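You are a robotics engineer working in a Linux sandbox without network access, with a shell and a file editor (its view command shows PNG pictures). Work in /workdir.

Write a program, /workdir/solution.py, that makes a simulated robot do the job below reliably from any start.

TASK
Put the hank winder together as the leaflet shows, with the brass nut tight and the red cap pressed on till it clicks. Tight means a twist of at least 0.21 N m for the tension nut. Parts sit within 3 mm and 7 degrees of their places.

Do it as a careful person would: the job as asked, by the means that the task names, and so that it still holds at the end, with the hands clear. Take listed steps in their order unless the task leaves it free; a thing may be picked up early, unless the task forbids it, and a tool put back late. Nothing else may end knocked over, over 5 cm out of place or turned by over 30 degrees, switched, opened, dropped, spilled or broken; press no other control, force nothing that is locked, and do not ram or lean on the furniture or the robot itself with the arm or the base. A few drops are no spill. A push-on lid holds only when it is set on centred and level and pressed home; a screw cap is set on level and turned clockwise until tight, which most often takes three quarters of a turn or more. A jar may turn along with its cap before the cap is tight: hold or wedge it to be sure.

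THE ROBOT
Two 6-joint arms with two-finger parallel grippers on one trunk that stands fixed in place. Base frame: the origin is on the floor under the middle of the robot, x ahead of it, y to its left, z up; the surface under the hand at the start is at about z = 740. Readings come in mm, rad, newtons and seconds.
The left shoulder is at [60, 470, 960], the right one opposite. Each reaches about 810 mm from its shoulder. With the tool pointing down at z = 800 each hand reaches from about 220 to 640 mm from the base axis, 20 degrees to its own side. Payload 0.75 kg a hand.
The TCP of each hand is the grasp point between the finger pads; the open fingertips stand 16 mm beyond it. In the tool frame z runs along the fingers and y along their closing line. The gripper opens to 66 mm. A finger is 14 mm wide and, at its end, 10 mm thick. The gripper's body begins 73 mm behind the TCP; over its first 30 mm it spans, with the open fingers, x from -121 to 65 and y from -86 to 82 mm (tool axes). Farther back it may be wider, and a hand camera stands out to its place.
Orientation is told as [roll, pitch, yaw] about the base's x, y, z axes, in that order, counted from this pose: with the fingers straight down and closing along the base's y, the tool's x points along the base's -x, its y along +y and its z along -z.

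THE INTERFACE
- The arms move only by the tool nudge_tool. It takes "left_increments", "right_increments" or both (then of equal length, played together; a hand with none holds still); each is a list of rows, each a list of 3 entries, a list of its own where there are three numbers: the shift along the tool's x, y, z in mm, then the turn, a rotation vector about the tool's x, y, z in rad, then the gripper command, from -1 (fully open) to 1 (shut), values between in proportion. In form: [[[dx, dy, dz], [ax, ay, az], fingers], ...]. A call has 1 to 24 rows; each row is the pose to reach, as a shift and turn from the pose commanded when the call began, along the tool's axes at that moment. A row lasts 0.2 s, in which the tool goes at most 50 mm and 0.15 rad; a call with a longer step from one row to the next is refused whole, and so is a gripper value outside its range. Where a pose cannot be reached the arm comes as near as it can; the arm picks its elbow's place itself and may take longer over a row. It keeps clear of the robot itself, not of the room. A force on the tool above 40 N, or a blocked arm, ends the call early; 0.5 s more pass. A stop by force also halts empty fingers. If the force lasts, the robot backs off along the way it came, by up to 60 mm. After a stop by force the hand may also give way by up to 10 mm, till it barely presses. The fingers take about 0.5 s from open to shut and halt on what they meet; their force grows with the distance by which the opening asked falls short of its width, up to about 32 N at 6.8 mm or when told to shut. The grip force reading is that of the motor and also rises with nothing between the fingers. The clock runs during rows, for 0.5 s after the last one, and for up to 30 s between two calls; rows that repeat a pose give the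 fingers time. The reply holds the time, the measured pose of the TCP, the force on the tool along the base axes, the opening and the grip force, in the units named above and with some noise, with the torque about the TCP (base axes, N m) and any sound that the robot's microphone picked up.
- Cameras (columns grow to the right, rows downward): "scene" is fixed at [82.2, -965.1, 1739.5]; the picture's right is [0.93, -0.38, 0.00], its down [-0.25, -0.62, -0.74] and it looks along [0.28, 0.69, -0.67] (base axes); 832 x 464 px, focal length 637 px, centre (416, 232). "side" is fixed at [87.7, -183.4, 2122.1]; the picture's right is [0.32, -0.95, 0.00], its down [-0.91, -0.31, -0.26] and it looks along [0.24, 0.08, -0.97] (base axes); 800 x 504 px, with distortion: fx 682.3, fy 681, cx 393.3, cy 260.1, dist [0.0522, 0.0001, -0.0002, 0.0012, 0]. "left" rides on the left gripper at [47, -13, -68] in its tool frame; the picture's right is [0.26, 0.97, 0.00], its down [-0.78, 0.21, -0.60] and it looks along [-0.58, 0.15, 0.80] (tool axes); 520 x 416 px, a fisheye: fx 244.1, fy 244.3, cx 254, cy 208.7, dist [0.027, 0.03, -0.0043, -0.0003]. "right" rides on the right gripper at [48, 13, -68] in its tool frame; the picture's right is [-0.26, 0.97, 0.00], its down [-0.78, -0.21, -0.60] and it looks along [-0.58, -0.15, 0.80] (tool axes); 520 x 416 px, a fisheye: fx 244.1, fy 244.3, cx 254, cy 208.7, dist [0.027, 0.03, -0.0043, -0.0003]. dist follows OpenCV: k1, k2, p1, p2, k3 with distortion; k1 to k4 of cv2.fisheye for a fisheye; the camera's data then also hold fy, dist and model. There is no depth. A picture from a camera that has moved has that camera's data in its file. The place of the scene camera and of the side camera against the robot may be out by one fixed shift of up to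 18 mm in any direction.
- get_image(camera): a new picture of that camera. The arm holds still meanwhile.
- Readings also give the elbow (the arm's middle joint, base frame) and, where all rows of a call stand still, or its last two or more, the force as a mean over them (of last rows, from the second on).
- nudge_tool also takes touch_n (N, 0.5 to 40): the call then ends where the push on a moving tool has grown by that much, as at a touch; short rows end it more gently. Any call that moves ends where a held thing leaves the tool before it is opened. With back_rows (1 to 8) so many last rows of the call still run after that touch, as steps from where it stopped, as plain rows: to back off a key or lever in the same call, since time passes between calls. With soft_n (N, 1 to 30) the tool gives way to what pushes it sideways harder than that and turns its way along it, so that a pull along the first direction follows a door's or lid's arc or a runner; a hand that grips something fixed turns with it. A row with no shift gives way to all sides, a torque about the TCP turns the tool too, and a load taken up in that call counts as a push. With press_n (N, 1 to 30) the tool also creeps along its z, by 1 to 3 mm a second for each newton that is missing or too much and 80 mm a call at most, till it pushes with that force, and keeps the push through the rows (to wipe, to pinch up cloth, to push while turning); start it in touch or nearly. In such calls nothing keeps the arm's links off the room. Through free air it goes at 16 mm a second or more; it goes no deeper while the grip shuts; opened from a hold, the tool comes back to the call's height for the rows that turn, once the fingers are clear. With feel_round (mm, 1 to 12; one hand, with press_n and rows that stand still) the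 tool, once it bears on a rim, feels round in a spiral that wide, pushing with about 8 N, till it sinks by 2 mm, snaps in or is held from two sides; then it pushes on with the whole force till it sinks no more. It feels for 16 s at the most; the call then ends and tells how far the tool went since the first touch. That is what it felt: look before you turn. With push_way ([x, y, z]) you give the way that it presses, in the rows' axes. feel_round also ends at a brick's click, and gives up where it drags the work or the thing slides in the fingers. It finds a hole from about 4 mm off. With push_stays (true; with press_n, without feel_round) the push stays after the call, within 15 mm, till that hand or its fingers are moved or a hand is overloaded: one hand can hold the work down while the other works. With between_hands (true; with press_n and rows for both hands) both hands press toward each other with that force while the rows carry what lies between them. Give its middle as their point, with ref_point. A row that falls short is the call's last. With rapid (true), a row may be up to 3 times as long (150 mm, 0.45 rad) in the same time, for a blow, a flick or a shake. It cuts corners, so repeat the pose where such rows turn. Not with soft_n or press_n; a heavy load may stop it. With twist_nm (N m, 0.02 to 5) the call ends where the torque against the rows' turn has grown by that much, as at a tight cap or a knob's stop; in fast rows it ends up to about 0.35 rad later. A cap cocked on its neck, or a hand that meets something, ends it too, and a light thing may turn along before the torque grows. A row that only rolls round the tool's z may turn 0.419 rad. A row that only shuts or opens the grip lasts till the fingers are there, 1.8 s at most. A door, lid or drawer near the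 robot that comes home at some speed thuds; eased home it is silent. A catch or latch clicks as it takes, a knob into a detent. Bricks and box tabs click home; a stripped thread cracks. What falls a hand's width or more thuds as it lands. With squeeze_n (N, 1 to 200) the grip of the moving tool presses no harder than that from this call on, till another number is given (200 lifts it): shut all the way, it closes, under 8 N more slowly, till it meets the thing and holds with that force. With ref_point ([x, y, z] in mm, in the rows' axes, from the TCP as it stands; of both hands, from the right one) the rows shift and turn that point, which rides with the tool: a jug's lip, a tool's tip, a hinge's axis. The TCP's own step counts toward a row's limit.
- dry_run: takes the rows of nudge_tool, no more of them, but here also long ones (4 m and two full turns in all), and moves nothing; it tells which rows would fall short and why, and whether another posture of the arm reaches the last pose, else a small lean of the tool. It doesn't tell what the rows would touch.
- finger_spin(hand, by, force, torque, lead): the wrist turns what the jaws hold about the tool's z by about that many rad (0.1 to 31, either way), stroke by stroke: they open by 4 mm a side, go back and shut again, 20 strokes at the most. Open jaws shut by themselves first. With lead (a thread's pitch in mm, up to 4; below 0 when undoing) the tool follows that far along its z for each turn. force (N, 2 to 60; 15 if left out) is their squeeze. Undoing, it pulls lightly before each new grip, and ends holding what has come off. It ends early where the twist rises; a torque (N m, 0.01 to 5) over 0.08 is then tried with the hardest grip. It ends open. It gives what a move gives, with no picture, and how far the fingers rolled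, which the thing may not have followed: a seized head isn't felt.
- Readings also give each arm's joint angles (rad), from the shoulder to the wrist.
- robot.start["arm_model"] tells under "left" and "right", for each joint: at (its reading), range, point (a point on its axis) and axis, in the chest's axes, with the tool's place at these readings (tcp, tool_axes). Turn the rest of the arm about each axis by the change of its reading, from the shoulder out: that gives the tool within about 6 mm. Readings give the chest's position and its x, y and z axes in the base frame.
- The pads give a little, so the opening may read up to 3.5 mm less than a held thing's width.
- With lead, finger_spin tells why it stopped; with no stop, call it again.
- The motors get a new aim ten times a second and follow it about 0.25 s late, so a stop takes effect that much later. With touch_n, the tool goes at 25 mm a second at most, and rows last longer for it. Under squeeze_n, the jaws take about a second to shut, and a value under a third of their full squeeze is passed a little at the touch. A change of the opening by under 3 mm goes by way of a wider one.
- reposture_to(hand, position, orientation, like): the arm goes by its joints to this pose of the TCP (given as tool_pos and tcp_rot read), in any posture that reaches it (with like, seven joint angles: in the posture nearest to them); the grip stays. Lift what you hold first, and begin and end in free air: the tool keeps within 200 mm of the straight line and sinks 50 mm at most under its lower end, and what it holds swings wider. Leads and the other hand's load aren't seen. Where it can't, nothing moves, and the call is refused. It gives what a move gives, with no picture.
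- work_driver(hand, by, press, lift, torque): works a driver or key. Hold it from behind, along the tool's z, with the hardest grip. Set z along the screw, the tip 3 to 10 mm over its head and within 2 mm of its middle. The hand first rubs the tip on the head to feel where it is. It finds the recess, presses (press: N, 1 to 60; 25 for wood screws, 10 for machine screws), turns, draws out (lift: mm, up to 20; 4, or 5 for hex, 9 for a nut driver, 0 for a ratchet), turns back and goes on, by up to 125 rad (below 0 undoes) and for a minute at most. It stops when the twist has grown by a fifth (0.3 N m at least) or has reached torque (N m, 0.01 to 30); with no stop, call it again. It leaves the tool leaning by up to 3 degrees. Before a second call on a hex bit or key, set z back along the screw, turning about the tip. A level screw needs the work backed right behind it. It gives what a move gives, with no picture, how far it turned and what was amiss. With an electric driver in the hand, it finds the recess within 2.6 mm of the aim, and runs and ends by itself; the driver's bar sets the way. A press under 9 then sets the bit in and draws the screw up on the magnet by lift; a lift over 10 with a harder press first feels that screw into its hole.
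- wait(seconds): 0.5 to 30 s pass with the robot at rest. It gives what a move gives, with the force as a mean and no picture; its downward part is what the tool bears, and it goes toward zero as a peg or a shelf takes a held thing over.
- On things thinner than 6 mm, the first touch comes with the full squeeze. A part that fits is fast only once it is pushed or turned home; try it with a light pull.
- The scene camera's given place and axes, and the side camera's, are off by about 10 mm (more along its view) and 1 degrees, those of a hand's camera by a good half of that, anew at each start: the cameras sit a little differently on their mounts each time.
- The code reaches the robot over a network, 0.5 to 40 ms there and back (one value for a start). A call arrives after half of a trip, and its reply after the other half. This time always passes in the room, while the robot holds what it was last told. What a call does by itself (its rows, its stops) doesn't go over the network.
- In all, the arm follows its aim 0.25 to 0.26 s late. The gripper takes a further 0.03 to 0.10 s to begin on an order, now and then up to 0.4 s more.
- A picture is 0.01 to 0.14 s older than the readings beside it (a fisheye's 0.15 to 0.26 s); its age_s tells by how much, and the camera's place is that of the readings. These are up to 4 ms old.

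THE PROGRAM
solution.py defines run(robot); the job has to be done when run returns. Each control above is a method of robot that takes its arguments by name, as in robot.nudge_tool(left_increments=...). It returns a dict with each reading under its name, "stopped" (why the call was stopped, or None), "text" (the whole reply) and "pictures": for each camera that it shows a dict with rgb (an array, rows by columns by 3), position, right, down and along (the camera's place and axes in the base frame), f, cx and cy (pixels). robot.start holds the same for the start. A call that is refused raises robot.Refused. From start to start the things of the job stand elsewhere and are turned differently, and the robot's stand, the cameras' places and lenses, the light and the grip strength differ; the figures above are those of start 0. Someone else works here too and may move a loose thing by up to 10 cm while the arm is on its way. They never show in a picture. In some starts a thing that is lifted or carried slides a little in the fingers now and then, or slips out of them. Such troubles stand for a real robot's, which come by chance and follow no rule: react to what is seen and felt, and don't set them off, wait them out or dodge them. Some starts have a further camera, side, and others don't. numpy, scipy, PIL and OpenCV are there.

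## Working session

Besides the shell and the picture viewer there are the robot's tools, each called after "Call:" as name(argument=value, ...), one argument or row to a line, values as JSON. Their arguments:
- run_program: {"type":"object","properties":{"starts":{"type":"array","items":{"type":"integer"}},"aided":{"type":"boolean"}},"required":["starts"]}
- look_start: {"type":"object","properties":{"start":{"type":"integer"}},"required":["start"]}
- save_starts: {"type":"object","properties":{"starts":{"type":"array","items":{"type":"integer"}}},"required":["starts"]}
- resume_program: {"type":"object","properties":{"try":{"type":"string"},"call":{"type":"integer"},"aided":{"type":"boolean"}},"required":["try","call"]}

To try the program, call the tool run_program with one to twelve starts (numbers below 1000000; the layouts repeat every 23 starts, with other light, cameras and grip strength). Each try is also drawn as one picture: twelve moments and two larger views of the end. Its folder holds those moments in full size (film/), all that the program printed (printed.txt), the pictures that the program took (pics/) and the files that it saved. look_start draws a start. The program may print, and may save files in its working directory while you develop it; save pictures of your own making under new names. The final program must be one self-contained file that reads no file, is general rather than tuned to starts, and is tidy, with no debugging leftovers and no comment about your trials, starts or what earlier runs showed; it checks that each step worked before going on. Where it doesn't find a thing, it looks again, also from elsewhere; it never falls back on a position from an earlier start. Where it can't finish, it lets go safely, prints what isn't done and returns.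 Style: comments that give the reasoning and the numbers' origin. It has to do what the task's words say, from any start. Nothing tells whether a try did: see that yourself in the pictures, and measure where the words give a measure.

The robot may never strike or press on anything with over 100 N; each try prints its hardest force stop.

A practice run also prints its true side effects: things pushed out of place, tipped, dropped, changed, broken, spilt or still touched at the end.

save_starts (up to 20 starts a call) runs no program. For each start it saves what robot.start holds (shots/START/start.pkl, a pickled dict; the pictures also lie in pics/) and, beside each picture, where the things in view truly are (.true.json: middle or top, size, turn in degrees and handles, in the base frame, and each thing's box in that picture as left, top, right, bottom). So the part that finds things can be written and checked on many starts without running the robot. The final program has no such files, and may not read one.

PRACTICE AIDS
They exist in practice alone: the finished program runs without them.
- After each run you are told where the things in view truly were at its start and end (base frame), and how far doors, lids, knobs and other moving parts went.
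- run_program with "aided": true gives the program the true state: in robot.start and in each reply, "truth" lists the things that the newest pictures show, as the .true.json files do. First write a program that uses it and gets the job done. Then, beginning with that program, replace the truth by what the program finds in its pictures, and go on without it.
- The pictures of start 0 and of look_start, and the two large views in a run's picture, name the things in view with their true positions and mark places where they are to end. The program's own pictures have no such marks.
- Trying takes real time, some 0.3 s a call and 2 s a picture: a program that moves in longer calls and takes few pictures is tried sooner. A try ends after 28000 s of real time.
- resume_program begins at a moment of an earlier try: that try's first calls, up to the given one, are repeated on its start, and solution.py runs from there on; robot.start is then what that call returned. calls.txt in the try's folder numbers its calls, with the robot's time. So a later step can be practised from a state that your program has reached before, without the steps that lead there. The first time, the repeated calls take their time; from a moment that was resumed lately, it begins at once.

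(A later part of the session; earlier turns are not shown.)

Call:
run_program(
  starts=[47,52,53,57,59,61,62,63,64,65,66,69],
  aided=true,
)

```text
start 47: the program ran to its end; ended at 1369 s after 818 calls; force stops 0; side effects: none; picture: runs/024_start47/film.png
truly, at the start (base frame, mm): cork drag washer middle [361.0, -80.0, 753.0], turned -160.0 degrees; feed spool middle [623.0, 67.0, 766.0], turned -97.0 degrees; tension cone middle [639.0, 195.0, 748.0], turned -98.0 degrees; line guide middle [560.0, -30.0, 782.0], turned -90.0 degrees; arm bush middle [302.0, 236.0, 753.0], turned -85.0 degrees; winding arm middle [460.0, 135.0, 765.0], turned -90.0 degrees; hank peg middle [535.0, 277.0, 773.0], turned 41.0 degrees; hank peg middle [577.0, -112.0, 773.0], turned -103.0 degrees; tension nut middle [345.0, 183.0, 758.0], turned -153.0 degrees; spindle cap middle [532.0, 42.0, 758.0], turned -47.0 degrees; winder parts board middle [470.0, 95.0, 752.0], turned -90.0 degrees; winder base middle [460.0, -265.0, 787.0], turned -90.0 degrees
truly, at the end (base frame, mm): cork drag washer middle [458.0, -150.0, 760.0], turned 116.0 degrees; feed spool middle [459.0, -150.0, 786.0], turned -29.0 degrees; tension cone middle [459.0, -150.0, 814.0], turned -96.0 degrees; line guide middle [459.0, -213.0, 787.0], turned -90.0 degrees; arm bush middle [459.0, -330.0, 768.0], turned -108.0 degrees; winding arm middle [460.0, -330.0, 790.0], turned -90.0 degrees; hank peg middle [460.0, -395.0, 816.0], turned -45.0 degrees; hank peg middle [460.0, -265.0, 816.0], turned -106.0 degrees; tension nut middle [459.0, -150.0, 831.0], turned 150.0 degrees; spindle cap middle [460.0, -330.0, 808.0], turned -116.0 degrees; yellow beaded hook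 middle [377.0, -558.0, 756.0], turned -82.0 degrees; blue beaded hook middle [462.0, -576.0, 756.0], turned -96.0 degrees; yellow rig braid middle [390.0, -663.0, 750.0]; winder base middle [459.0, -265.0, 787.0], turned -90.0 degrees; blue rig braid middle [470.0, -678.0, 750.0]; rig parts board middle [470.0, -675.0, 747.0], turned -90.0 degrees
The winder is put together.
pics 91 cpu 43 mem 296 fitted 10

start 52: the program ran to its end; ended at 1451 s after 914 calls; force stops 0; side effects: none; picture: runs/024_start52/film.png
truly, at the start (base frame, mm): cork drag washer middle [547.0, -62.0, 755.0], turned -98.0 degrees; feed spool middle [686.0, 106.0, 765.0], turned -2.0 degrees; tension cone middle [361.0, 275.0, 748.0], turned -154.0 degrees; line guide middle [610.0, -30.0, 782.0], turned -90.0 degrees; arm bush middle [546.0, 45.0, 763.0], turned -45.0 degrees; winding arm middle [523.0, 125.0, 757.0], turned -169.0 degrees; hank peg middle [579.0, 198.0, 782.0], turned 67.0 degrees; hank peg middle [471.0, 202.0, 782.0], turned 86.0 degrees; tension nut middle [459.0, 55.0, 758.0], turned 154.0 degrees; spindle cap middle [390.0, -90.0, 751.0], turned -3.0 degrees; winder parts board middle [520.0, 95.0, 752.0], turned -90.0 degrees; winder base middle [510.0, -265.0, 787.0], turned -90.0 degrees
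truly, at the end (base frame, mm): cork drag washer middle [510.0, -150.0, 760.0], turned -101.0 degrees; feed spool middle [510.0, -150.0, 786.0], turned -146.0 degrees; tension cone middle [510.0, -151.0, 814.0], turned 98.0 degrees; line guide middle [510.0, -213.0, 787.0], turned -90.0 degrees; arm bush middle [510.0, -330.0, 768.0], turned -76.0 degrees; winding arm middle [510.0, -330.0, 790.0], turned 89.0 degrees; hank peg middle [508.0, -395.0, 816.0], turned -19.0 degrees; hank peg middle [510.0, -265.0, 816.0], turned 44.0 degrees; tension nut middle [510.0, -150.0, 831.0], turned 99.0 degrees; spindle cap middle [510.0, -330.0, 808.0], turned -45.0 degrees; yellow beaded hook middle [427.0, -558.0, 756.0], turned -82.0 degrees; blue beaded hook middle [512.0, -576.0, 756.0], turned -96.0 degrees; winder base middle [510.0, -265.0, 787.0], turned -90.0 degrees; rig parts board middle [520.0, -675.0, 747.0], turned -90.0 degrees; red beaded hook middle [609.0, -562.0, 756.0], turned -76.0 degrees
The winder is put together.
pics 97 cpu 45 mem 297 fitted 10

start 53: the program ran to its end; ended at 1224 s after 764 calls; force stops 0; side effects: none; picture: runs/024_start53/film.png
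truly, at the start (base frame, mm): cork drag washer middle [362.0, -99.0, 746.0], turned -136.0 degrees; feed spool middle [459.0, 263.0, 769.0], turned -100.0 degrees; tension cone middle [619.0, 126.0, 754.0], turned -134.0 degrees; line guide middle [560.0, -30.0, 782.0], turned -90.0 degrees; arm bush middle [314.0, 4.0, 754.0], turned -10.0 degrees; winding arm middle [572.0, 20.0, 757.0], turned -180.0 degrees; hank peg middle [566.0, 261.0, 782.0], turned 149.0 degrees; hank peg middle [298.0, -57.0, 773.0], turned 148.0 degrees; tension nut middle [510.0, 78.0, 758.0], turned -60.0 degrees; spindle cap middle [303.0, 59.0, 749.0], turned -149.0 degrees; winder parts board middle [470.0, 95.0, 752.0], turned -90.0 degrees; winder base middle [460.0, -265.0, 787.0], turned -90.0 degrees
truly, at the end (base frame, mm): cork drag washer middle [461.0, -150.0, 760.0], turned -160.0 degrees; feed spool middle [460.0, -150.0, 786.0], turned 178.0 degrees; tension cone middle [460.0, -150.0, 814.0], turned 97.0 degrees; line guide middle [460.0, -213.0, 787.0], turned -91.0 degrees; arm bush middle [460.0, -330.0, 768.0], turned 5.0 degrees; winding arm middle [460.0, -329.0, 790.0], turned 91.0 degrees; hank peg middle [461.0, -394.0, 816.0], turned 59.0 degrees; hank peg middle [459.0, -264.0, 817.0], turned 113.0 degrees; tension nut middle [460.0, -150.0, 831.0], turned -130.0 degrees; spindle cap middle [460.0, -330.0, 808.0], turned -148.0 degrees; yellow beaded hook middle [377.0, -558.0, 756.0], turned -82.0 degrees; blue beaded hook middle [462.0, -576.0, 756.0], turned -96.0 degrees; yellow rig braid middle [390.0, -663.0, 750.0]; blue rig braid middle [470.0, -678.0, 750.0]; winder base middle [460.0, -265.0, 787.0], turned -90.0 degrees; rig parts board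 middle [470.0, -675.0, 747.0], turned -90.0 degrees
The winder is put together.
pics 82 cpu 37 mem 288 fitted 10

start 57: the program ran to its end; ended at 1684 s after 961 calls; force stops 0; side effects: none; picture: runs/024_start57/film.png
truly, at the start (base frame, mm): cork drag washer middle [492.0, -115.0, 755.0], turned 152.0 degrees; feed spool middle [446.0, 137.0, 769.0], turned -131.0 degrees; tension cone middle [349.0, 93.0, 757.0], turned 103.0 degrees; line guide middle [560.0, -130.0, 782.0], turned -90.0 degrees; arm bush middle [339.0, 197.0, 754.0], turned -7.0 degrees; winding arm middle [483.0, -7.0, 765.0], turned -146.0 degrees; hank peg middle [552.0, -220.0, 773.0], turned 143.0 degrees; hank peg middle [616.0, 169.0, 773.0], turned 162.0 degrees; tension nut middle [319.0, -176.0, 751.0], turned -175.0 degrees; spindle cap middle [640.0, -153.0, 749.0], turned 53.0 degrees; winder base middle [460.0, -365.0, 787.0], turned -90.0 degrees; winder parts board middle [470.0, -5.0, 752.0], turned -90.0 degrees
truly, at the end (base frame, mm): cork drag washer middle [458.0, -250.0, 760.0], turned -161.0 degrees; feed spool middle [459.0, -250.0, 786.0], turned -41.0 degrees; tension cone middle [459.0, -250.0, 814.0], turned 162.0 degrees; line guide middle [459.0, -313.0, 787.0], turned -90.0 degrees; arm bush middle [459.0, -430.0, 768.0], turned -76.0 degrees; winding arm middle [459.0, -430.0, 790.0], turned -91.0 degrees; hank peg middle [460.0, -365.0, 816.0], turned 134.0 degrees; hank peg middle [458.0, -495.0, 816.0], turned 74.0 degrees; tension nut middle [459.0, -250.0, 831.0], turned 161.0 degrees; spindle cap middle [460.0, -430.0, 808.0], turned 179.0 degrees; yellow beaded hook middle [377.0, -658.0, 756.0], turned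 -82.0 degrees; winder base middle [459.0, -365.0, 787.0], turned -90.0 degrees; blue beaded hook middle [462.0, -676.0, 756.0], turned -96.0 degrees; yellow rig braid middle [390.0, -763.0, 750.0]; red beaded hook middle [559.0, -662.0, 756.0], turned -76.0 degrees
The winder is put together.
pics 127 cpu 56 mem 327 fitted 10

start 59: the program ran to its end; ended at 1298 s after 818 calls; force stops 0; side effects: none; picture: runs/024_start59/film.png
truly, at the start (base frame, mm): cork drag washer middle [471.0, 259.0, 755.0], turned -159.0 degrees; feed spool middle [583.0, 245.0, 769.0], turned 40.0 degrees; tension cone middle [367.0, 89.0, 757.0], turned -107.0 degrees; line guide middle [560.0, -30.0, 782.0], turned -90.0 degrees; arm bush middle [297.0, 188.0, 753.0], turned 90.0 degrees; winding arm middle [488.0, 88.0, 762.0], turned 72.0 degrees; hank peg middle [650.0, 172.0, 773.0], turned 176.0 degrees; hank peg middle [645.0, 121.0, 773.0], turned -131.0 degrees; tension nut middle [349.0, -40.0, 758.0], turned 91.0 degrees; spindle cap middle [367.0, 29.0, 758.0], turned 112.0 degrees; winder parts board middle [470.0, 95.0, 752.0], turned -90.0 degrees; winder base middle [460.0, -265.0, 787.0], turned -90.0 degrees
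truly, at the end (base frame, mm): cork drag washer middle [460.0, -150.0, 760.0], turned -177.0 degrees; feed spool middle [461.0, -149.0, 786.0], turned 108.0 degrees; tension cone middle [460.0, -150.0, 814.0], turned 113.0 degrees; line guide middle [460.0, -213.0, 787.0], turned 90.0 degrees; arm bush middle [460.0, -330.0, 768.0], turned 80.0 degrees; winding arm middle [460.0, -330.0, 790.0], turned 91.0 degrees; hank peg middle [461.0, -395.0, 816.0], turned 99.0 degrees; hank peg middle [459.0, -265.0, 816.0], turned 178.0 degrees; tension nut middle [460.0, -150.0, 831.0], turned 52.0 degrees; spindle cap middle [460.0, -330.0, 808.0], turned 71.0 degrees; yellow beaded hook middle [377.0, -558.0, 756.0], turned -82.0 degrees; blue beaded hook middle [463.0, -575.0, 756.0], turned -96.0 degrees; yellow rig braid middle [391.0, -663.0, 750.0]; winder base middle [460.0, -265.0, 787.0], turned -90.0 degrees; blue rig braid middle [471.0, -678.0, 750.0]; rig parts board middle [470.0, -675.0, 747.0], turned -90.0 degrees
The winder is put together.
pics 86 cpu 42 mem 332 fitted 10

start 61: the program ran to its end; ended at 1320 s after 809 calls; force stops 0; side effects: none; picture: runs/024_start61/film.png
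truly, at the start (base frame, mm): cork drag washer middle [502.0, -153.0, 746.0], turned -49.0 degrees; feed spool middle [566.0, 204.0, 760.0], turned 40.0 degrees; tension cone middle [345.0, 198.0, 757.0], turned 98.0 degrees; line guide middle [483.0, -76.0, 782.0], turned -90.0 degrees; arm bush middle [341.0, -53.0, 763.0], turned 6.0 degrees; winding arm middle [432.0, 113.0, 761.0], turned 71.0 degrees; hank peg middle [338.0, 111.0, 782.0], turned -92.0 degrees; hank peg middle [285.0, -111.0, 782.0], turned -166.0 degrees; tension nut middle [619.0, -113.0, 749.0], turned 48.0 degrees; spindle cap middle [510.0, 50.0, 758.0], turned 169.0 degrees; winder base middle [410.0, -315.0, 787.0], turned -90.0 degrees; winder parts board middle [392.0, 48.0, 752.0], turned -90.0 degrees
truly, at the end (base frame, mm): cork drag washer middle [410.0, -200.0, 760.0], turned 110.0 degrees; feed spool middle [410.0, -200.0, 786.0], turned -35.0 degrees; tension cone middle [410.0, -200.0, 814.0], turned -149.0 degrees; line guide middle [410.0, -263.0, 787.0], turned -89.0 degrees; arm bush middle [410.0, -381.0, 768.0], turned -37.0 degrees; winding arm middle [410.0, -380.0, 790.0], turned -89.0 degrees; hank peg middle [411.0, -445.0, 816.0], turned -104.0 degrees; hank peg middle [410.0, -316.0, 816.0], turned 166.0 degrees; tension nut middle [410.0, -200.0, 831.0], turned 44.0 degrees; spindle cap middle [410.0, -380.0, 808.0], turned 121.0 degrees; yellow beaded hook middle [327.0, -608.0, 756.0], turned -82.0 degrees; blue beaded hook middle [412.0, -626.0, 756.0], turned -96.0 degrees; winder base middle [410.0, -315.0, 787.0], turned -90.0 degrees; yellow rig braid middle [340.0, -713.0, 750.0]; red beaded hook middle [509.0, -612.0, 756.0], turned -76.0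 degrees; blue rig braid middle [420.0, -728.0, 750.0]
The winder is put together.
pics 94 cpu 41 mem 297 fitted 10

start 62: the program ran to its end; ended at 1335 s after 802 calls; force stops 0; side effects: none; picture: runs/024_start62/film.png
truly, at the start (base frame, mm): cork drag washer middle [391.0, -135.0, 754.0], turned 39.0 degrees; feed spool middle [629.0, 194.0, 769.0], turned 134.0 degrees; tension cone middle [349.0, 205.0, 748.0], turned -85.0 degrees; line guide middle [616.0, -91.0, 782.0], turned -91.0 degrees; arm bush middle [399.0, 70.0, 763.0], turned -55.0 degrees; winding arm middle [575.0, -3.0, 757.0], turned -86.0 degrees; hank peg middle [402.0, 247.0, 773.0], turned 59.0 degrees; hank peg middle [342.0, 5.0, 773.0], turned -34.0 degrees; tension nut middle [651.0, -133.0, 758.0], turned -173.0 degrees; spindle cap middle [487.0, 201.0, 758.0], turned -59.0 degrees; winder base middle [510.0, -315.0, 787.0], turned -90.0 degrees; winder parts board middle [529.0, 36.0, 752.0], turned -91.0 degrees
truly, at the end (base frame, mm): cork drag washer middle [509.0, -200.0, 760.0], turned -24.0 degrees; feed spool middle [510.0, -200.0, 786.0], turned -132.0 degrees; tension cone middle [509.0, -199.0, 814.0], turned 83.0 degrees; line guide middle [510.0, -263.0, 787.0], turned -90.0 degrees; arm bush middle [510.0, -380.0, 768.0], turned -83.0 degrees; winding arm middle [510.0, -380.0, 790.0], turned -90.0 degrees; hank peg middle [510.0, -315.0, 816.0], turned -76.0 degrees; hank peg middle [510.0, -444.0, 816.0], turned -75.0 degrees; tension nut middle [510.0, -200.0, 831.0], turned -155.0 degrees; spindle cap middle [510.0, -380.0, 808.0], turned -105.0 degrees; yellow beaded hook middle [427.0, -608.0, 756.0], turned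 -82.0 degrees; blue beaded hook middle [513.0, -625.0, 756.0], turned -96.0 degrees; winder base middle [510.0, -315.0, 787.0], turned -90.0 degrees; yellow rig braid middle [441.0, -713.0, 750.0]; blue rig braid middle [521.0, -728.0, 750.0]; rig parts board middle [520.0, -725.0, 747.0], turned -90.0 degrees
The winder is put together.
pics 88 cpu 41 mem 288 fitted 10

start 63: the program ran to its end; ended at 1368 s after 769 calls; force stops 0; side effects: none; picture: runs/024_start63/film.png
truly, at the start (base frame, mm): cork drag washer middle [517.0, -48.0, 746.0], turned -131.0 degrees; feed spool middle [530.0, 329.0, 766.0], turned -116.0 degrees; tension cone middle [474.0, 59.0, 757.0], turned 95.0 degrees; line guide middle [510.0, 20.0, 782.0], turned -90.0 degrees; arm bush middle [636.0, 252.0, 754.0], turned 146.0 degrees; winding arm middle [426.0, 275.0, 761.0], turned -98.0 degrees; hank peg middle [363.0, 266.0, 782.0], turned 5.0 degrees; hank peg middle [274.0, 159.0, 773.0], turned 55.0 degrees; tension nut middle [313.0, 306.0, 758.0], turned -162.0 degrees; spindle cap middle [379.0, 66.0, 758.0], turned -93.0 degrees; winder base middle [410.0, -215.0, 787.0], turned -90.0 degrees; winder parts board middle [420.0, 145.0, 752.0], turned -90.0 degrees; winder leaflet middle [742.0, -30.0, 873.0], turned -93.0 degrees
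truly, at the end (base frame, mm): cork drag washer middle [410.0, -100.0, 760.0], turned -169.0 degrees; feed spool middle [410.0, -100.0, 786.0], turned 55.0 degrees; tension cone middle [410.0, -100.0, 814.0], turned 32.0 degrees; line guide middle [410.0, -163.0, 787.0], turned 91.0 degrees; arm bush middle [636.0, 252.0, 754.0], turned 146.0 degrees; winding arm middle [427.0, 274.0, 761.0], turned -98.0 degrees; hank peg middle [364.0, 265.0, 782.0], turned 5.0 degrees; hank peg middle [274.0, 159.0, 773.0], turned 55.0 degrees; tension nut middle [410.0, -100.0, 831.0], turned 129.0 degrees; spindle cap middle [380.0, 65.0, 758.0], turned -92.0 degrees; yellow beaded hook middle [327.0, -508.0, 756.0], turned -82.0 degrees; blue beaded hook middle [412.0, -526.0, 756.0], turned -96.0 degrees; yellow rig braid middle [341.0, -613.0, 750.0]; blue rig braid middle [421.0, -628.0, 750.0]; rig parts board middle [420.0, -625.0, 747.0], turned -90.0 degrees; red beaded hook middle [509.0, -512.0, 756.0], turned -76.0 degrees
Not done: the bush could not be found. Not on the winder: bush, winding arm, red cap, peg, peg.
pics 126 cpu 44 mem 318 fitted 5

start 64: the program ran to its end; ended at 1454 s after 861 calls; force stops 0; side effects: none; picture: runs/024_start64/film.png
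truly, at the start (base frame, mm): cork drag washer middle [395.0, 67.0, 755.0], turned -71.0 degrees; feed spool middle [337.0, 204.0, 769.0], turned 116.0 degrees; tension cone middle [378.0, -49.0, 757.0], turned 25.0 degrees; line guide middle [560.0, -30.0, 782.0], turned -90.0 degrees; arm bush middle [502.0, 29.0, 763.0], turned 80.0 degrees; winding arm middle [374.0, 288.0, 748.0], turned 1.0 degrees; hank peg middle [497.0, 67.0, 782.0], turned -2.0 degrees; hank peg middle [617.0, 206.0, 773.0], turned -16.0 degrees; tension nut middle [492.0, 250.0, 758.0], turned 99.0 degrees; spindle cap middle [602.0, 144.0, 758.0], turned 68.0 degrees; winder base middle [460.0, -265.0, 787.0], turned -90.0 degrees; winder parts board middle [470.0, 95.0, 752.0], turned -90.0 degrees
truly, at the end (base frame, mm): cork drag washer middle [460.0, -150.0, 760.0], turned -100.0 degrees; feed spool middle [460.0, -150.0, 786.0], turned 91.0 degrees; tension cone middle [460.0, -150.0, 814.0], turned -34.0 degrees; line guide middle [460.0, -213.0, 787.0], turned -90.0 degrees; arm bush middle [460.0, -330.0, 768.0], turned 61.0 degrees; winding arm middle [460.0, -330.0, 790.0], turned 91.0 degrees; hank peg middle [461.0, -394.0, 816.0], turned 9.0 degrees; hank peg middle [459.0, -264.0, 816.0], turned -86.0 degrees; tension nut middle [460.0, -150.0, 831.0], turned 28.0 degrees; spindle cap middle [460.0, -330.0, 808.0], turned -25.0 degrees; yellow beaded hook middle [377.0, -558.0, 756.0], turned -82.0 degrees; blue beaded hook middle [462.0, -576.0, 756.0], turned -96.0 degrees; yellow rig braid middle [390.0, -663.0, 750.0]; winder base middle [460.0, -265.0, 787.0], turned -90.0 degrees; blue rig braid middle [470.0, -678.0, 750.0]; rig parts board middle [470.0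, -675.0, 747.0], turned -90.0 degrees
The winder is put together.
pics 104 cpu 49 mem 331 fitted 10

start 65: the program ran to its end; ended at 1417 s after 840 calls; force stops 0; side effects: none; picture: runs/024_start65/film.png
truly, at the start (base frame, mm): cork drag washer middle [520.0, -17.0, 752.0], turned -112.0 degrees; feed spool middle [640.0, 296.0, 760.0], turned 12.0 degrees; tension cone middle [373.0, 89.0, 757.0], turned -53.0 degrees; line guide middle [495.0, 37.0, 782.0], turned -88.0 degrees; arm bush middle [289.0, 3.0, 763.0], turned 130.0 degrees; winding arm middle [386.0, 236.0, 765.0], turned 90.0 degrees; hank peg middle [276.0, 337.0, 773.0], turned -162.0 degrees; hank peg middle [594.0, 202.0, 773.0], turned -15.0 degrees; tension nut middle [608.0, 79.0, 749.0], turned 84.0 degrees; spindle cap middle [336.0, -68.0, 749.0], turned -178.0 degrees; winder parts board middle [400.0, 159.0, 752.0], turned -88.0 degrees; winder base middle [410.0, -215.0, 787.0], turned -90.0 degrees
truly, at the end (base frame, mm): cork drag washer middle [410.0, -101.0, 760.0], turned -34.0 degrees; feed spool middle [410.0, -100.0, 786.0], turned -57.0 degrees; tension cone middle [410.0, -100.0, 814.0], turned 177.0 degrees; line guide middle [410.0, -163.0, 787.0], turned -90.0 degrees; arm bush middle [410.0, -280.0, 768.0], turned 105.0 degrees; winding arm middle [410.0, -280.0, 790.0], turned -91.0 degrees; hank peg middle [409.0, -345.0, 816.0], turned 131.0 degrees; hank peg middle [411.0, -215.0, 816.0], turned -46.0 degrees; tension nut middle [410.0, -100.0, 831.0], turned 24.0 degrees; spindle cap middle [410.0, -280.0, 808.0], turned 153.0 degrees; yellow beaded hook middle [327.0, -508.0, 756.0], turned -82.0 degrees; blue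 beaded hook middle [412.0, -526.0, 756.0], turned -96.0 degrees; yellow rig braid middle [341.0, -613.0, 750.0]; blue rig braid middle [421.0, -628.0, 750.0]; rig parts board middle [420.0, -625.0, 747.0], turned -90.0 degrees; red beaded hook middle [509.0, -512.0, 756.0], turned -76.0 degrees
The winder is put together.
pics 99 cpu 44 mem 298 fitted 10

start 66: the program ran to its end; ended at 1450 s after 884 calls; force stops 0; side effects: none; picture: runs/024_start66/film.png
truly, at the start (base frame, mm): cork drag washer middle [306.0, 146.0, 746.0], turned -57.0 degrees; feed spool middle [410.0, 281.0, 766.0], turned 170.0 degrees; tension cone middle [544.0, 21.0, 757.0], turned -136.0 degrees; line guide middle [560.0, -30.0, 782.0], turned -90.0 degrees; arm bush middle [426.0, 186.0, 763.0], turned -94.0 degrees; winding arm middle [624.0, 255.0, 756.0], turned -170.0 degrees; hank peg middle [462.0, 80.0, 782.0], turned 81.0 degrees; hank peg middle [639.0, 185.0, 773.0], turned -71.0 degrees; tension nut middle [311.0, 246.0, 749.0], turned 40.0 degrees; spindle cap middle [608.0, 47.0, 758.0], turned 30.0 degrees; winder parts board middle [470.0, 95.0, 752.0], turned -90.0 degrees; winder base middle [460.0, -265.0, 787.0], turned -90.0 degrees
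truly, at the end (base frame, mm): cork drag washer middle [459.0, -150.0, 760.0], turned -150.0 degrees; feed spool middle [460.0, -150.0, 786.0], turned 149.0 degrees; tension cone middle [460.0, -150.0, 814.0], turned 170.0 degrees; line guide middle [460.0, -213.0, 787.0], turned -89.0 degrees; arm bush middle [460.0, -330.0, 768.0], turned -145.0 degrees; winding arm middle [460.0, -330.0, 790.0], turned 90.0 degrees; hank peg middle [461.0, -395.0, 816.0], turned -15.0 degrees; hank peg middle [460.0, -265.0, 816.0], turned 165.0 degrees; tension nut middle [460.0, -150.0, 831.0], turned -62.0 degrees; spindle cap middle [460.0, -330.0, 808.0], turned -87.0 degrees; yellow beaded hook middle [377.0, -558.0, 756.0], turned -82.0 degrees; blue beaded hook middle [462.0, -576.0, 756.0], turned -96.0 degrees; yellow rig braid middle [390.0, -663.0, 750.0]; winder base middle [460.0, -265.0, 787.0], turned -90.0 degrees; blue rig braid middle [470.0, -678.0, 750.0]; rig parts board middle [470.0, -675.0, 747.0], turned -90.0 degrees
The winder is put together.
pics 99 cpu 45 mem 291 fitted 10

start 69: the program ran to its end; ended at 1320 s after 813 calls; force stops 0; side effects: none; picture: runs/024_start69/film.png
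truly, at the start (base frame, mm): cork drag washer middle [405.0, 86.0, 755.0], turned 110.0 degrees; feed spool middle [649.0, -45.0, 760.0], turned -63.0 degrees; tension cone middle [308.0, -43.0, 748.0], turned 107.0 degrees; line guide middle [560.0, -130.0, 782.0], turned -90.0 degrees; arm bush middle [451.0, 192.0, 754.0], turned -41.0 degrees; winding arm middle [580.0, 98.0, 760.0], turned 11.0 degrees; hank peg middle [310.0, 182.0, 773.0], turned -110.0 degrees; hank peg middle [574.0, -226.0, 773.0], turned 65.0 degrees; tension nut middle [511.0, 20.0, 758.0], turned 85.0 degrees; spindle cap middle [299.0, 77.0, 749.0], turned -137.0 degrees; winder parts board middle [470.0, -5.0, 752.0], turned -90.0 degrees; winder base middle [460.0, -365.0, 787.0], turned -90.0 degrees
truly, at the end (base frame, mm): cork drag washer middle [460.0, -250.0, 760.0], turned 39.0 degrees; feed spool middle [460.0, -250.0, 786.0], turned -78.0 degrees; tension cone middle [460.0, -250.0, 814.0], turned -13.0 degrees; line guide middle [460.0, -313.0, 787.0], turned -90.0 degrees; arm bush middle [460.0, -430.0, 768.0], turned -110.0 degrees; winding arm middle [460.0, -430.0, 790.0], turned -89.0 degrees; hank peg middle [461.0, -495.0, 816.0], turned -176.0 degrees; hank peg middle [459.0, -365.0, 816.0], turned 62.0 degrees; tension nut middle [460.0, -250.0, 831.0], turned 20.0 degrees; spindle cap middle [460.0, -430.0, 808.0], turned -155.0 degrees; winder base middle [460.0, -365.0, 787.0], turned -90.0 degrees; yellow beaded hook middle [377.0, -658.0, 756.0], turned -82.0 degrees; blue beaded hook middle [462.0, -676.0, 756.0], turned -96.0 degrees; yellow rig braid middle [390.0, -763.0, 750.0]; red beaded hook middle [559.0, -662.0, 756.0], turned -76.0 degrees
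The winder is put together.
pics 87 cpu 42 mem 304 fitted 10
```

```bash
cd /workdir; cat runs/024_start63/say.txt | cut -c1-200 | grep -E "survey|search|winder|PRINT|plates"; grep -E 'PRINT|DRAG|UNSEEN|NOT SEEN|DOUBT|NONE|FINGERTIPS|STRAIGHT|heard: (pop|thud)' runs/024_*/say.txt | cut -c1-200; cat reg.py; cat resume.py; cat dev.py
```

```text
4 6 plates [ 420.2  155.6   -0.   406.  -203.5   -0. ]
137 306 search 36 ['bush NONE']
137 306 survey 36 leaflet [649.5 -26.  740. ] missing ['bush']
199 406 PRINT The spool: it is not between the fingers.
205 420 plates [ 419.5  146.5    0.   411.  -213.     0. ]
220 452 search 46 ['spool [529.2 333.8 766.6] tilt 13']
627 1107 plates [ 421.   145.9    0.   411.  -212.7    0. ]
685 1203 search 103 ['bush NONE']
697 1226 on winder 106 bush NONE
754 1331 search 123 ['bush NONE']
767 1360 on winder 126 bush NONE
767 1360 PRINT Not done: the bush could not be found. Not on the winder: bush, winding arm, red cap, peg, peg.
769 1368 PRINT pics 126 cpu 44 mem 318 fitted 5
runs/024_start47/say.txt:809 1350 STRAIGHTENED
runs/024_start47/say.txt:816 1361 PRINT The winder is put together.
runs/024_start47/say.txt:818 1369 PRINT pics 91 cpu 43 mem 296 fitted 10
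runs/024_start52/say.txt:903 1430 STRAIGHTENED
runs/024_start52/say.txt:913 1447 PRINT The winder is put together.
runs/024_start52/say.txt:914 1451 PRINT pics 97 cpu 45 mem 297 fitted 10
runs/024_start53/say.txt:763 1219 PRINT The winder is put together.
runs/024_start53/say.txt:764 1224 PRINT pics 82 cpu 37 mem 288 fitted 10
runs/024_start57/say.txt:438 766 PRINT The bush: not where it was: bush.
runs/024_start57/say.txt:466 834 PRINT The bush: not where it was: bush.
runs/024_start57/say.txt:482 871 PRINT The bush: not where it was: bush.
runs/024_start57/say.txt:504 919 PRINT The bush: not where it was: bush.
runs/024_start57/say.txt:525 963 PRINT The bush: not where it was: bush.
runs/024_start57/say.txt:541 1000 PRINT The bush: not where it was: bush.
runs/024_start57/say.txt:564 1058 PRINT The bush: not where it was: bush.
runs/024_start57/say.txt:954 1668 STRAIGHTENED
runs/024_start57/say.txt:960 1678 PRINT The winder is put together.
runs/024_start57/say.txt:961 1684 PRINT pics 127 cpu 56 mem 327 fitted 10
runs/024_start59/say.txt:817 1293 PRINT The winder is put together.
runs/024_start59/say.txt:818 1298 PRINT pics 86 cpu 42 mem 332 fitted 10
runs/024_start61/say.txt:91 223 PRINT The cork washer: not where it was: cork washer.
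runs/024_start61/say.txt:801 1303 STRAIGHTENED
runs/024_start61/say.txt:807 1312 PRINT The winder is put together.
runs/024_start61/say.txt:809 1320 PRINT pics 94 cpu 41 mem 297 fitted 10
runs/024_start62/say.txt:793 1316 STRAIGHTENED
runs/024_start62/say.txt:800 1326 PRINT The winder is put together.
runs/024_start62/say.txt:802 1335 PRINT pics 88 cpu 41 mem 288 fitted 10
runs/024_start63/say.txt:137 306 search 36 ['bush NONE']
runs/024_start63/say.txt:199 406 PRINT The spool: it is not between the fingers.
runs/024_start63/say.txt:685 1203 search 103 ['bush NONE']
runs/024_start63/say.txt:697 1226 on winder 106 bush NONE
runs/024_start63/say.txt:754 1331 search 123 ['bush NONE']
runs/024_start63/say.txt:767 1360 on winder 126 bush NONE
runs/024_start63/say.txt:767 1360 PRINT Not done: the bush could not be found. Not on the winder: bush, winding arm, red cap, peg, peg.
runs/024_start63/say.txt:769 1368 PRINT pics 126 cpu 44 mem 318 fitted 5
runs/024_start64/say.txt:731 1208 PRINT The peg: not where it was: peg.
runs/024_start64/say.txt:859 1443 PRINT The winder is put together.
runs/024_start64/say.txt:861 1454 PRINT pics 104 cpu 49 mem 331 fitted 10
runs/024_start65/say.txt:556 958 PRINT The winding arm: it is not between the fingers.
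runs/024_start65/say.txt:827 1386 STRAIGHTENED
runs/024_start65/say.txt:838 1407 PRINT The winder is put together.
runs/024_start65/say.txt:840 1417 PRINT pics 99 cpu 44 mem 298 fitted 10
runs/024_start66/say.txt:749 1247 PRINT The peg: as it lies in the fingers, it cannot be put there.
runs/024_start66/say.txt:835 1369 ! r heard: pop
runs/024_start66/say.txt:854 1396 FINGERTIPS True
runs/024_start66/say.txt:875 1431 STRAIGHTENED
runs/024_start66/say.txt:882 1441 PRINT The winder is put together.
runs/024_start66/say.txt:884 1450 PRINT pics 99 cpu 45 mem 291 fitted 10
runs/024_start69/say.txt:192 369 PRINT The spool: not where it was: spool.
runs/024_start69/say.txt:811 1314 PRINT The winder is put together.
runs/024_start69/say.txt:813 1320 PRINT pics 87 cpu 42 mem 304 fitted 10
from off import *
import sys,time,os
RUNS=['016_start%d'%s for s in(0,1,3,4,5,6,7,8,9,11,13,14)]+['015_start10','015_start17','015_start2','014_start18','008_start22','old_start12','old_start19']
def survey(run):
    V,cal,hs=load(run); room=Room(cal)
    n=min(19,len(V)-1); cal.state=V[n].state if hasattr(V[n],'state') else cal.state; V=V[:n]
    for v in V: v.locate(); v.shaded=False
    fn=f'v/tab_{run}.pkl'
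    if os.path.exists(fn): room.leaflet,room.near_edge,room.left_edge=pickle.load(open(fn,'rb'))
    else:
        room.leaflet=find_leaflet(V); room.near_edge,room.left_edge=find_table(V,place_of(room.board)); pickle.dump((room.leaflet,room.near_edge,room.left_edge),open(fn,'wb'))
    room.map_fixtures(); return V,cal,hs,room
if __name__=='__main__':
  E=[]
  for run in (sys.argv[1:] or RUNS):
    s=int(run.split('start')[1]); V,cal,hs,room=survey(run); room.find(room.parts,V); G=gauge(cal,s); bad=[]
    for t in truth(s):
        sh=NAMES.get(t['name']) or (PEG if 'peg' in t['name'] else None)
        if sh is None: continue
        c=apply(G,np.array(t['centre'],float)); P=[p for p in room.parts if p.shape is sh and p.pose is not None]
        p=min(P,key=lambda p:norm(p.middle-c)) if P else None
        if p is None or norm(p.middle-c)>30: bad.append(sh.name+' MISSING'); continue
        e=p.middle-c-(Z*-6.5 if sh is GUIDE and t['tilt']<20 else 0); a=np.degrees(angle(axis_of(p.pose),Z)); dt=min(abs(a-t['tilt']),abs(180-a-t['tilt'])) if sh.reversible else abs(a-t['tilt'])
        E.append((norm(e),dt))
        if norm(e)>3.5 or dt>6: bad.append('%s %s tilt %.0f/%d'%(sh.name,e.round(0),a,t['tilt']))
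    print(run,'edges',round(room.base[0,3]-room.near_edge),round(room.left_edge-room.base[1,3]),bad,flush=True)
  E=np.array(E); print(len(E),'median',np.median(E,0),'90%',np.percentile(E,90,0))
def restore(robot,run,call):
    LOG0,_,EX=pickle.load(open(f'/workdir/runs/{run}/log.pkl','rb')); job=Assembler(Spy(robot)); NOW['n']=call
    d=[d for d in LOG0 if d['call']>call][0]; job.calibration.state=d['state'].copy(); room=job.room
    job.calibration.information=job.calibration.prior[1]*400; job.calibration.views=[None]
    room.leaflet,room.near_edge,room.left_edge=EX['room']
    for h in job.hands: h.casts=[x['white']/x['white'].mean() for x in LOG0 if x['side']==h.side]
    room.map_fixtures()
    for p,(T,f) in zip(room.parts,d['parts']): p.pose,p.fitted=T,f
    job.nut_tight=room.parts[3].fitted
    return job
def tr(o,*names): return [(t['name'].split()[-1],t['centre'],t['yaw'],t['tilt']) for t in o.get('truth') or [] if t['name'].split()[-1] in names]
import numpy as np, pickle, time
from kin import *
np.set_printoptions(precision=3,suppress=True,linewidth=160)
class Bot:
    def __init__(s,robot):
        s.r=robot; s.last=robot.start; s.cmd={}; s.g={}; s.log=[]; s.pics=[]; s.n=0
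        for h in('left','right'):
            s.cmd[h]=s.meas(h); s.g[h]=-1
    def meas(s,h): return np.array(s.last[h+'_tool_pos']),rpy2R(s.last[h+'_tcp_rot'])
    def q(s,h): return canon(h,s.last[h+'_joint angles'])
    def call(s,name,**k):
        r=getattr(s.r,name)(**k); s.n+=1
        if 'time' in r: s.last=r
        s.log.append((name,k,{a:b for a,b in r.items() if a!='pictures'},dict(s.cmd)))
        return r
    def move(s,h,p,R,g=None,step=40,astep=.12,hold=0,**k):
        p=np.asarray(p,float)
        if g is not None: s.g[h]=g
        p0,Ra=s.cmd[h]; w=logR(Ra.T@R)
        n=max(1,int(np.ceil(max(np.linalg.norm(p-p0)/step,np.linalg.norm(w)/astep))))
        poses=[(p0+(p-p0)*i/n,Ra@rv(w*i/n)) for i in range(1,n+1)]+[(p,R)]*hold
        for i in range(0,len(poses),24):
            pc,Rc=s.cmd[h]; ch=poses[i:i+24]
            rows=[[(Rc.T@(a-pc)).tolist(),logR(Rc.T@b).tolist(),s.g[h]] for a,b in ch]
            s.cmd[h]=ch[-1]
            r=s.call('nudge_tool',**{h+'_increments':rows},**k)
            if r['stopped']:
                print('STOP',r['stopped']); s.cmd[h]=s.meas(h); break
        return r
    def err(s,h):
        p,R=s.meas(h); pc,Rc=s.cmd[h]
        qc=ik(h,pc,Rc)
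        return p-pc,np.degrees(logR(R@Rc.T)),None if qc is None else np.degrees(s.q(h)-qc)
    def pic(s,c):
        r=s.call('get_image',camera=c); d=dict(r['pictures'][c]); d['cam']=c; d['n']=s.n
        d['state']={a:b for a,b in s.last.items() if a not in('pictures','text')}; d['truth']=r.get('truth')
        s.pics.append(d); return d
    def save(s): pickle.dump((s.log,s.pics),open('log.pkl','wb'))
```

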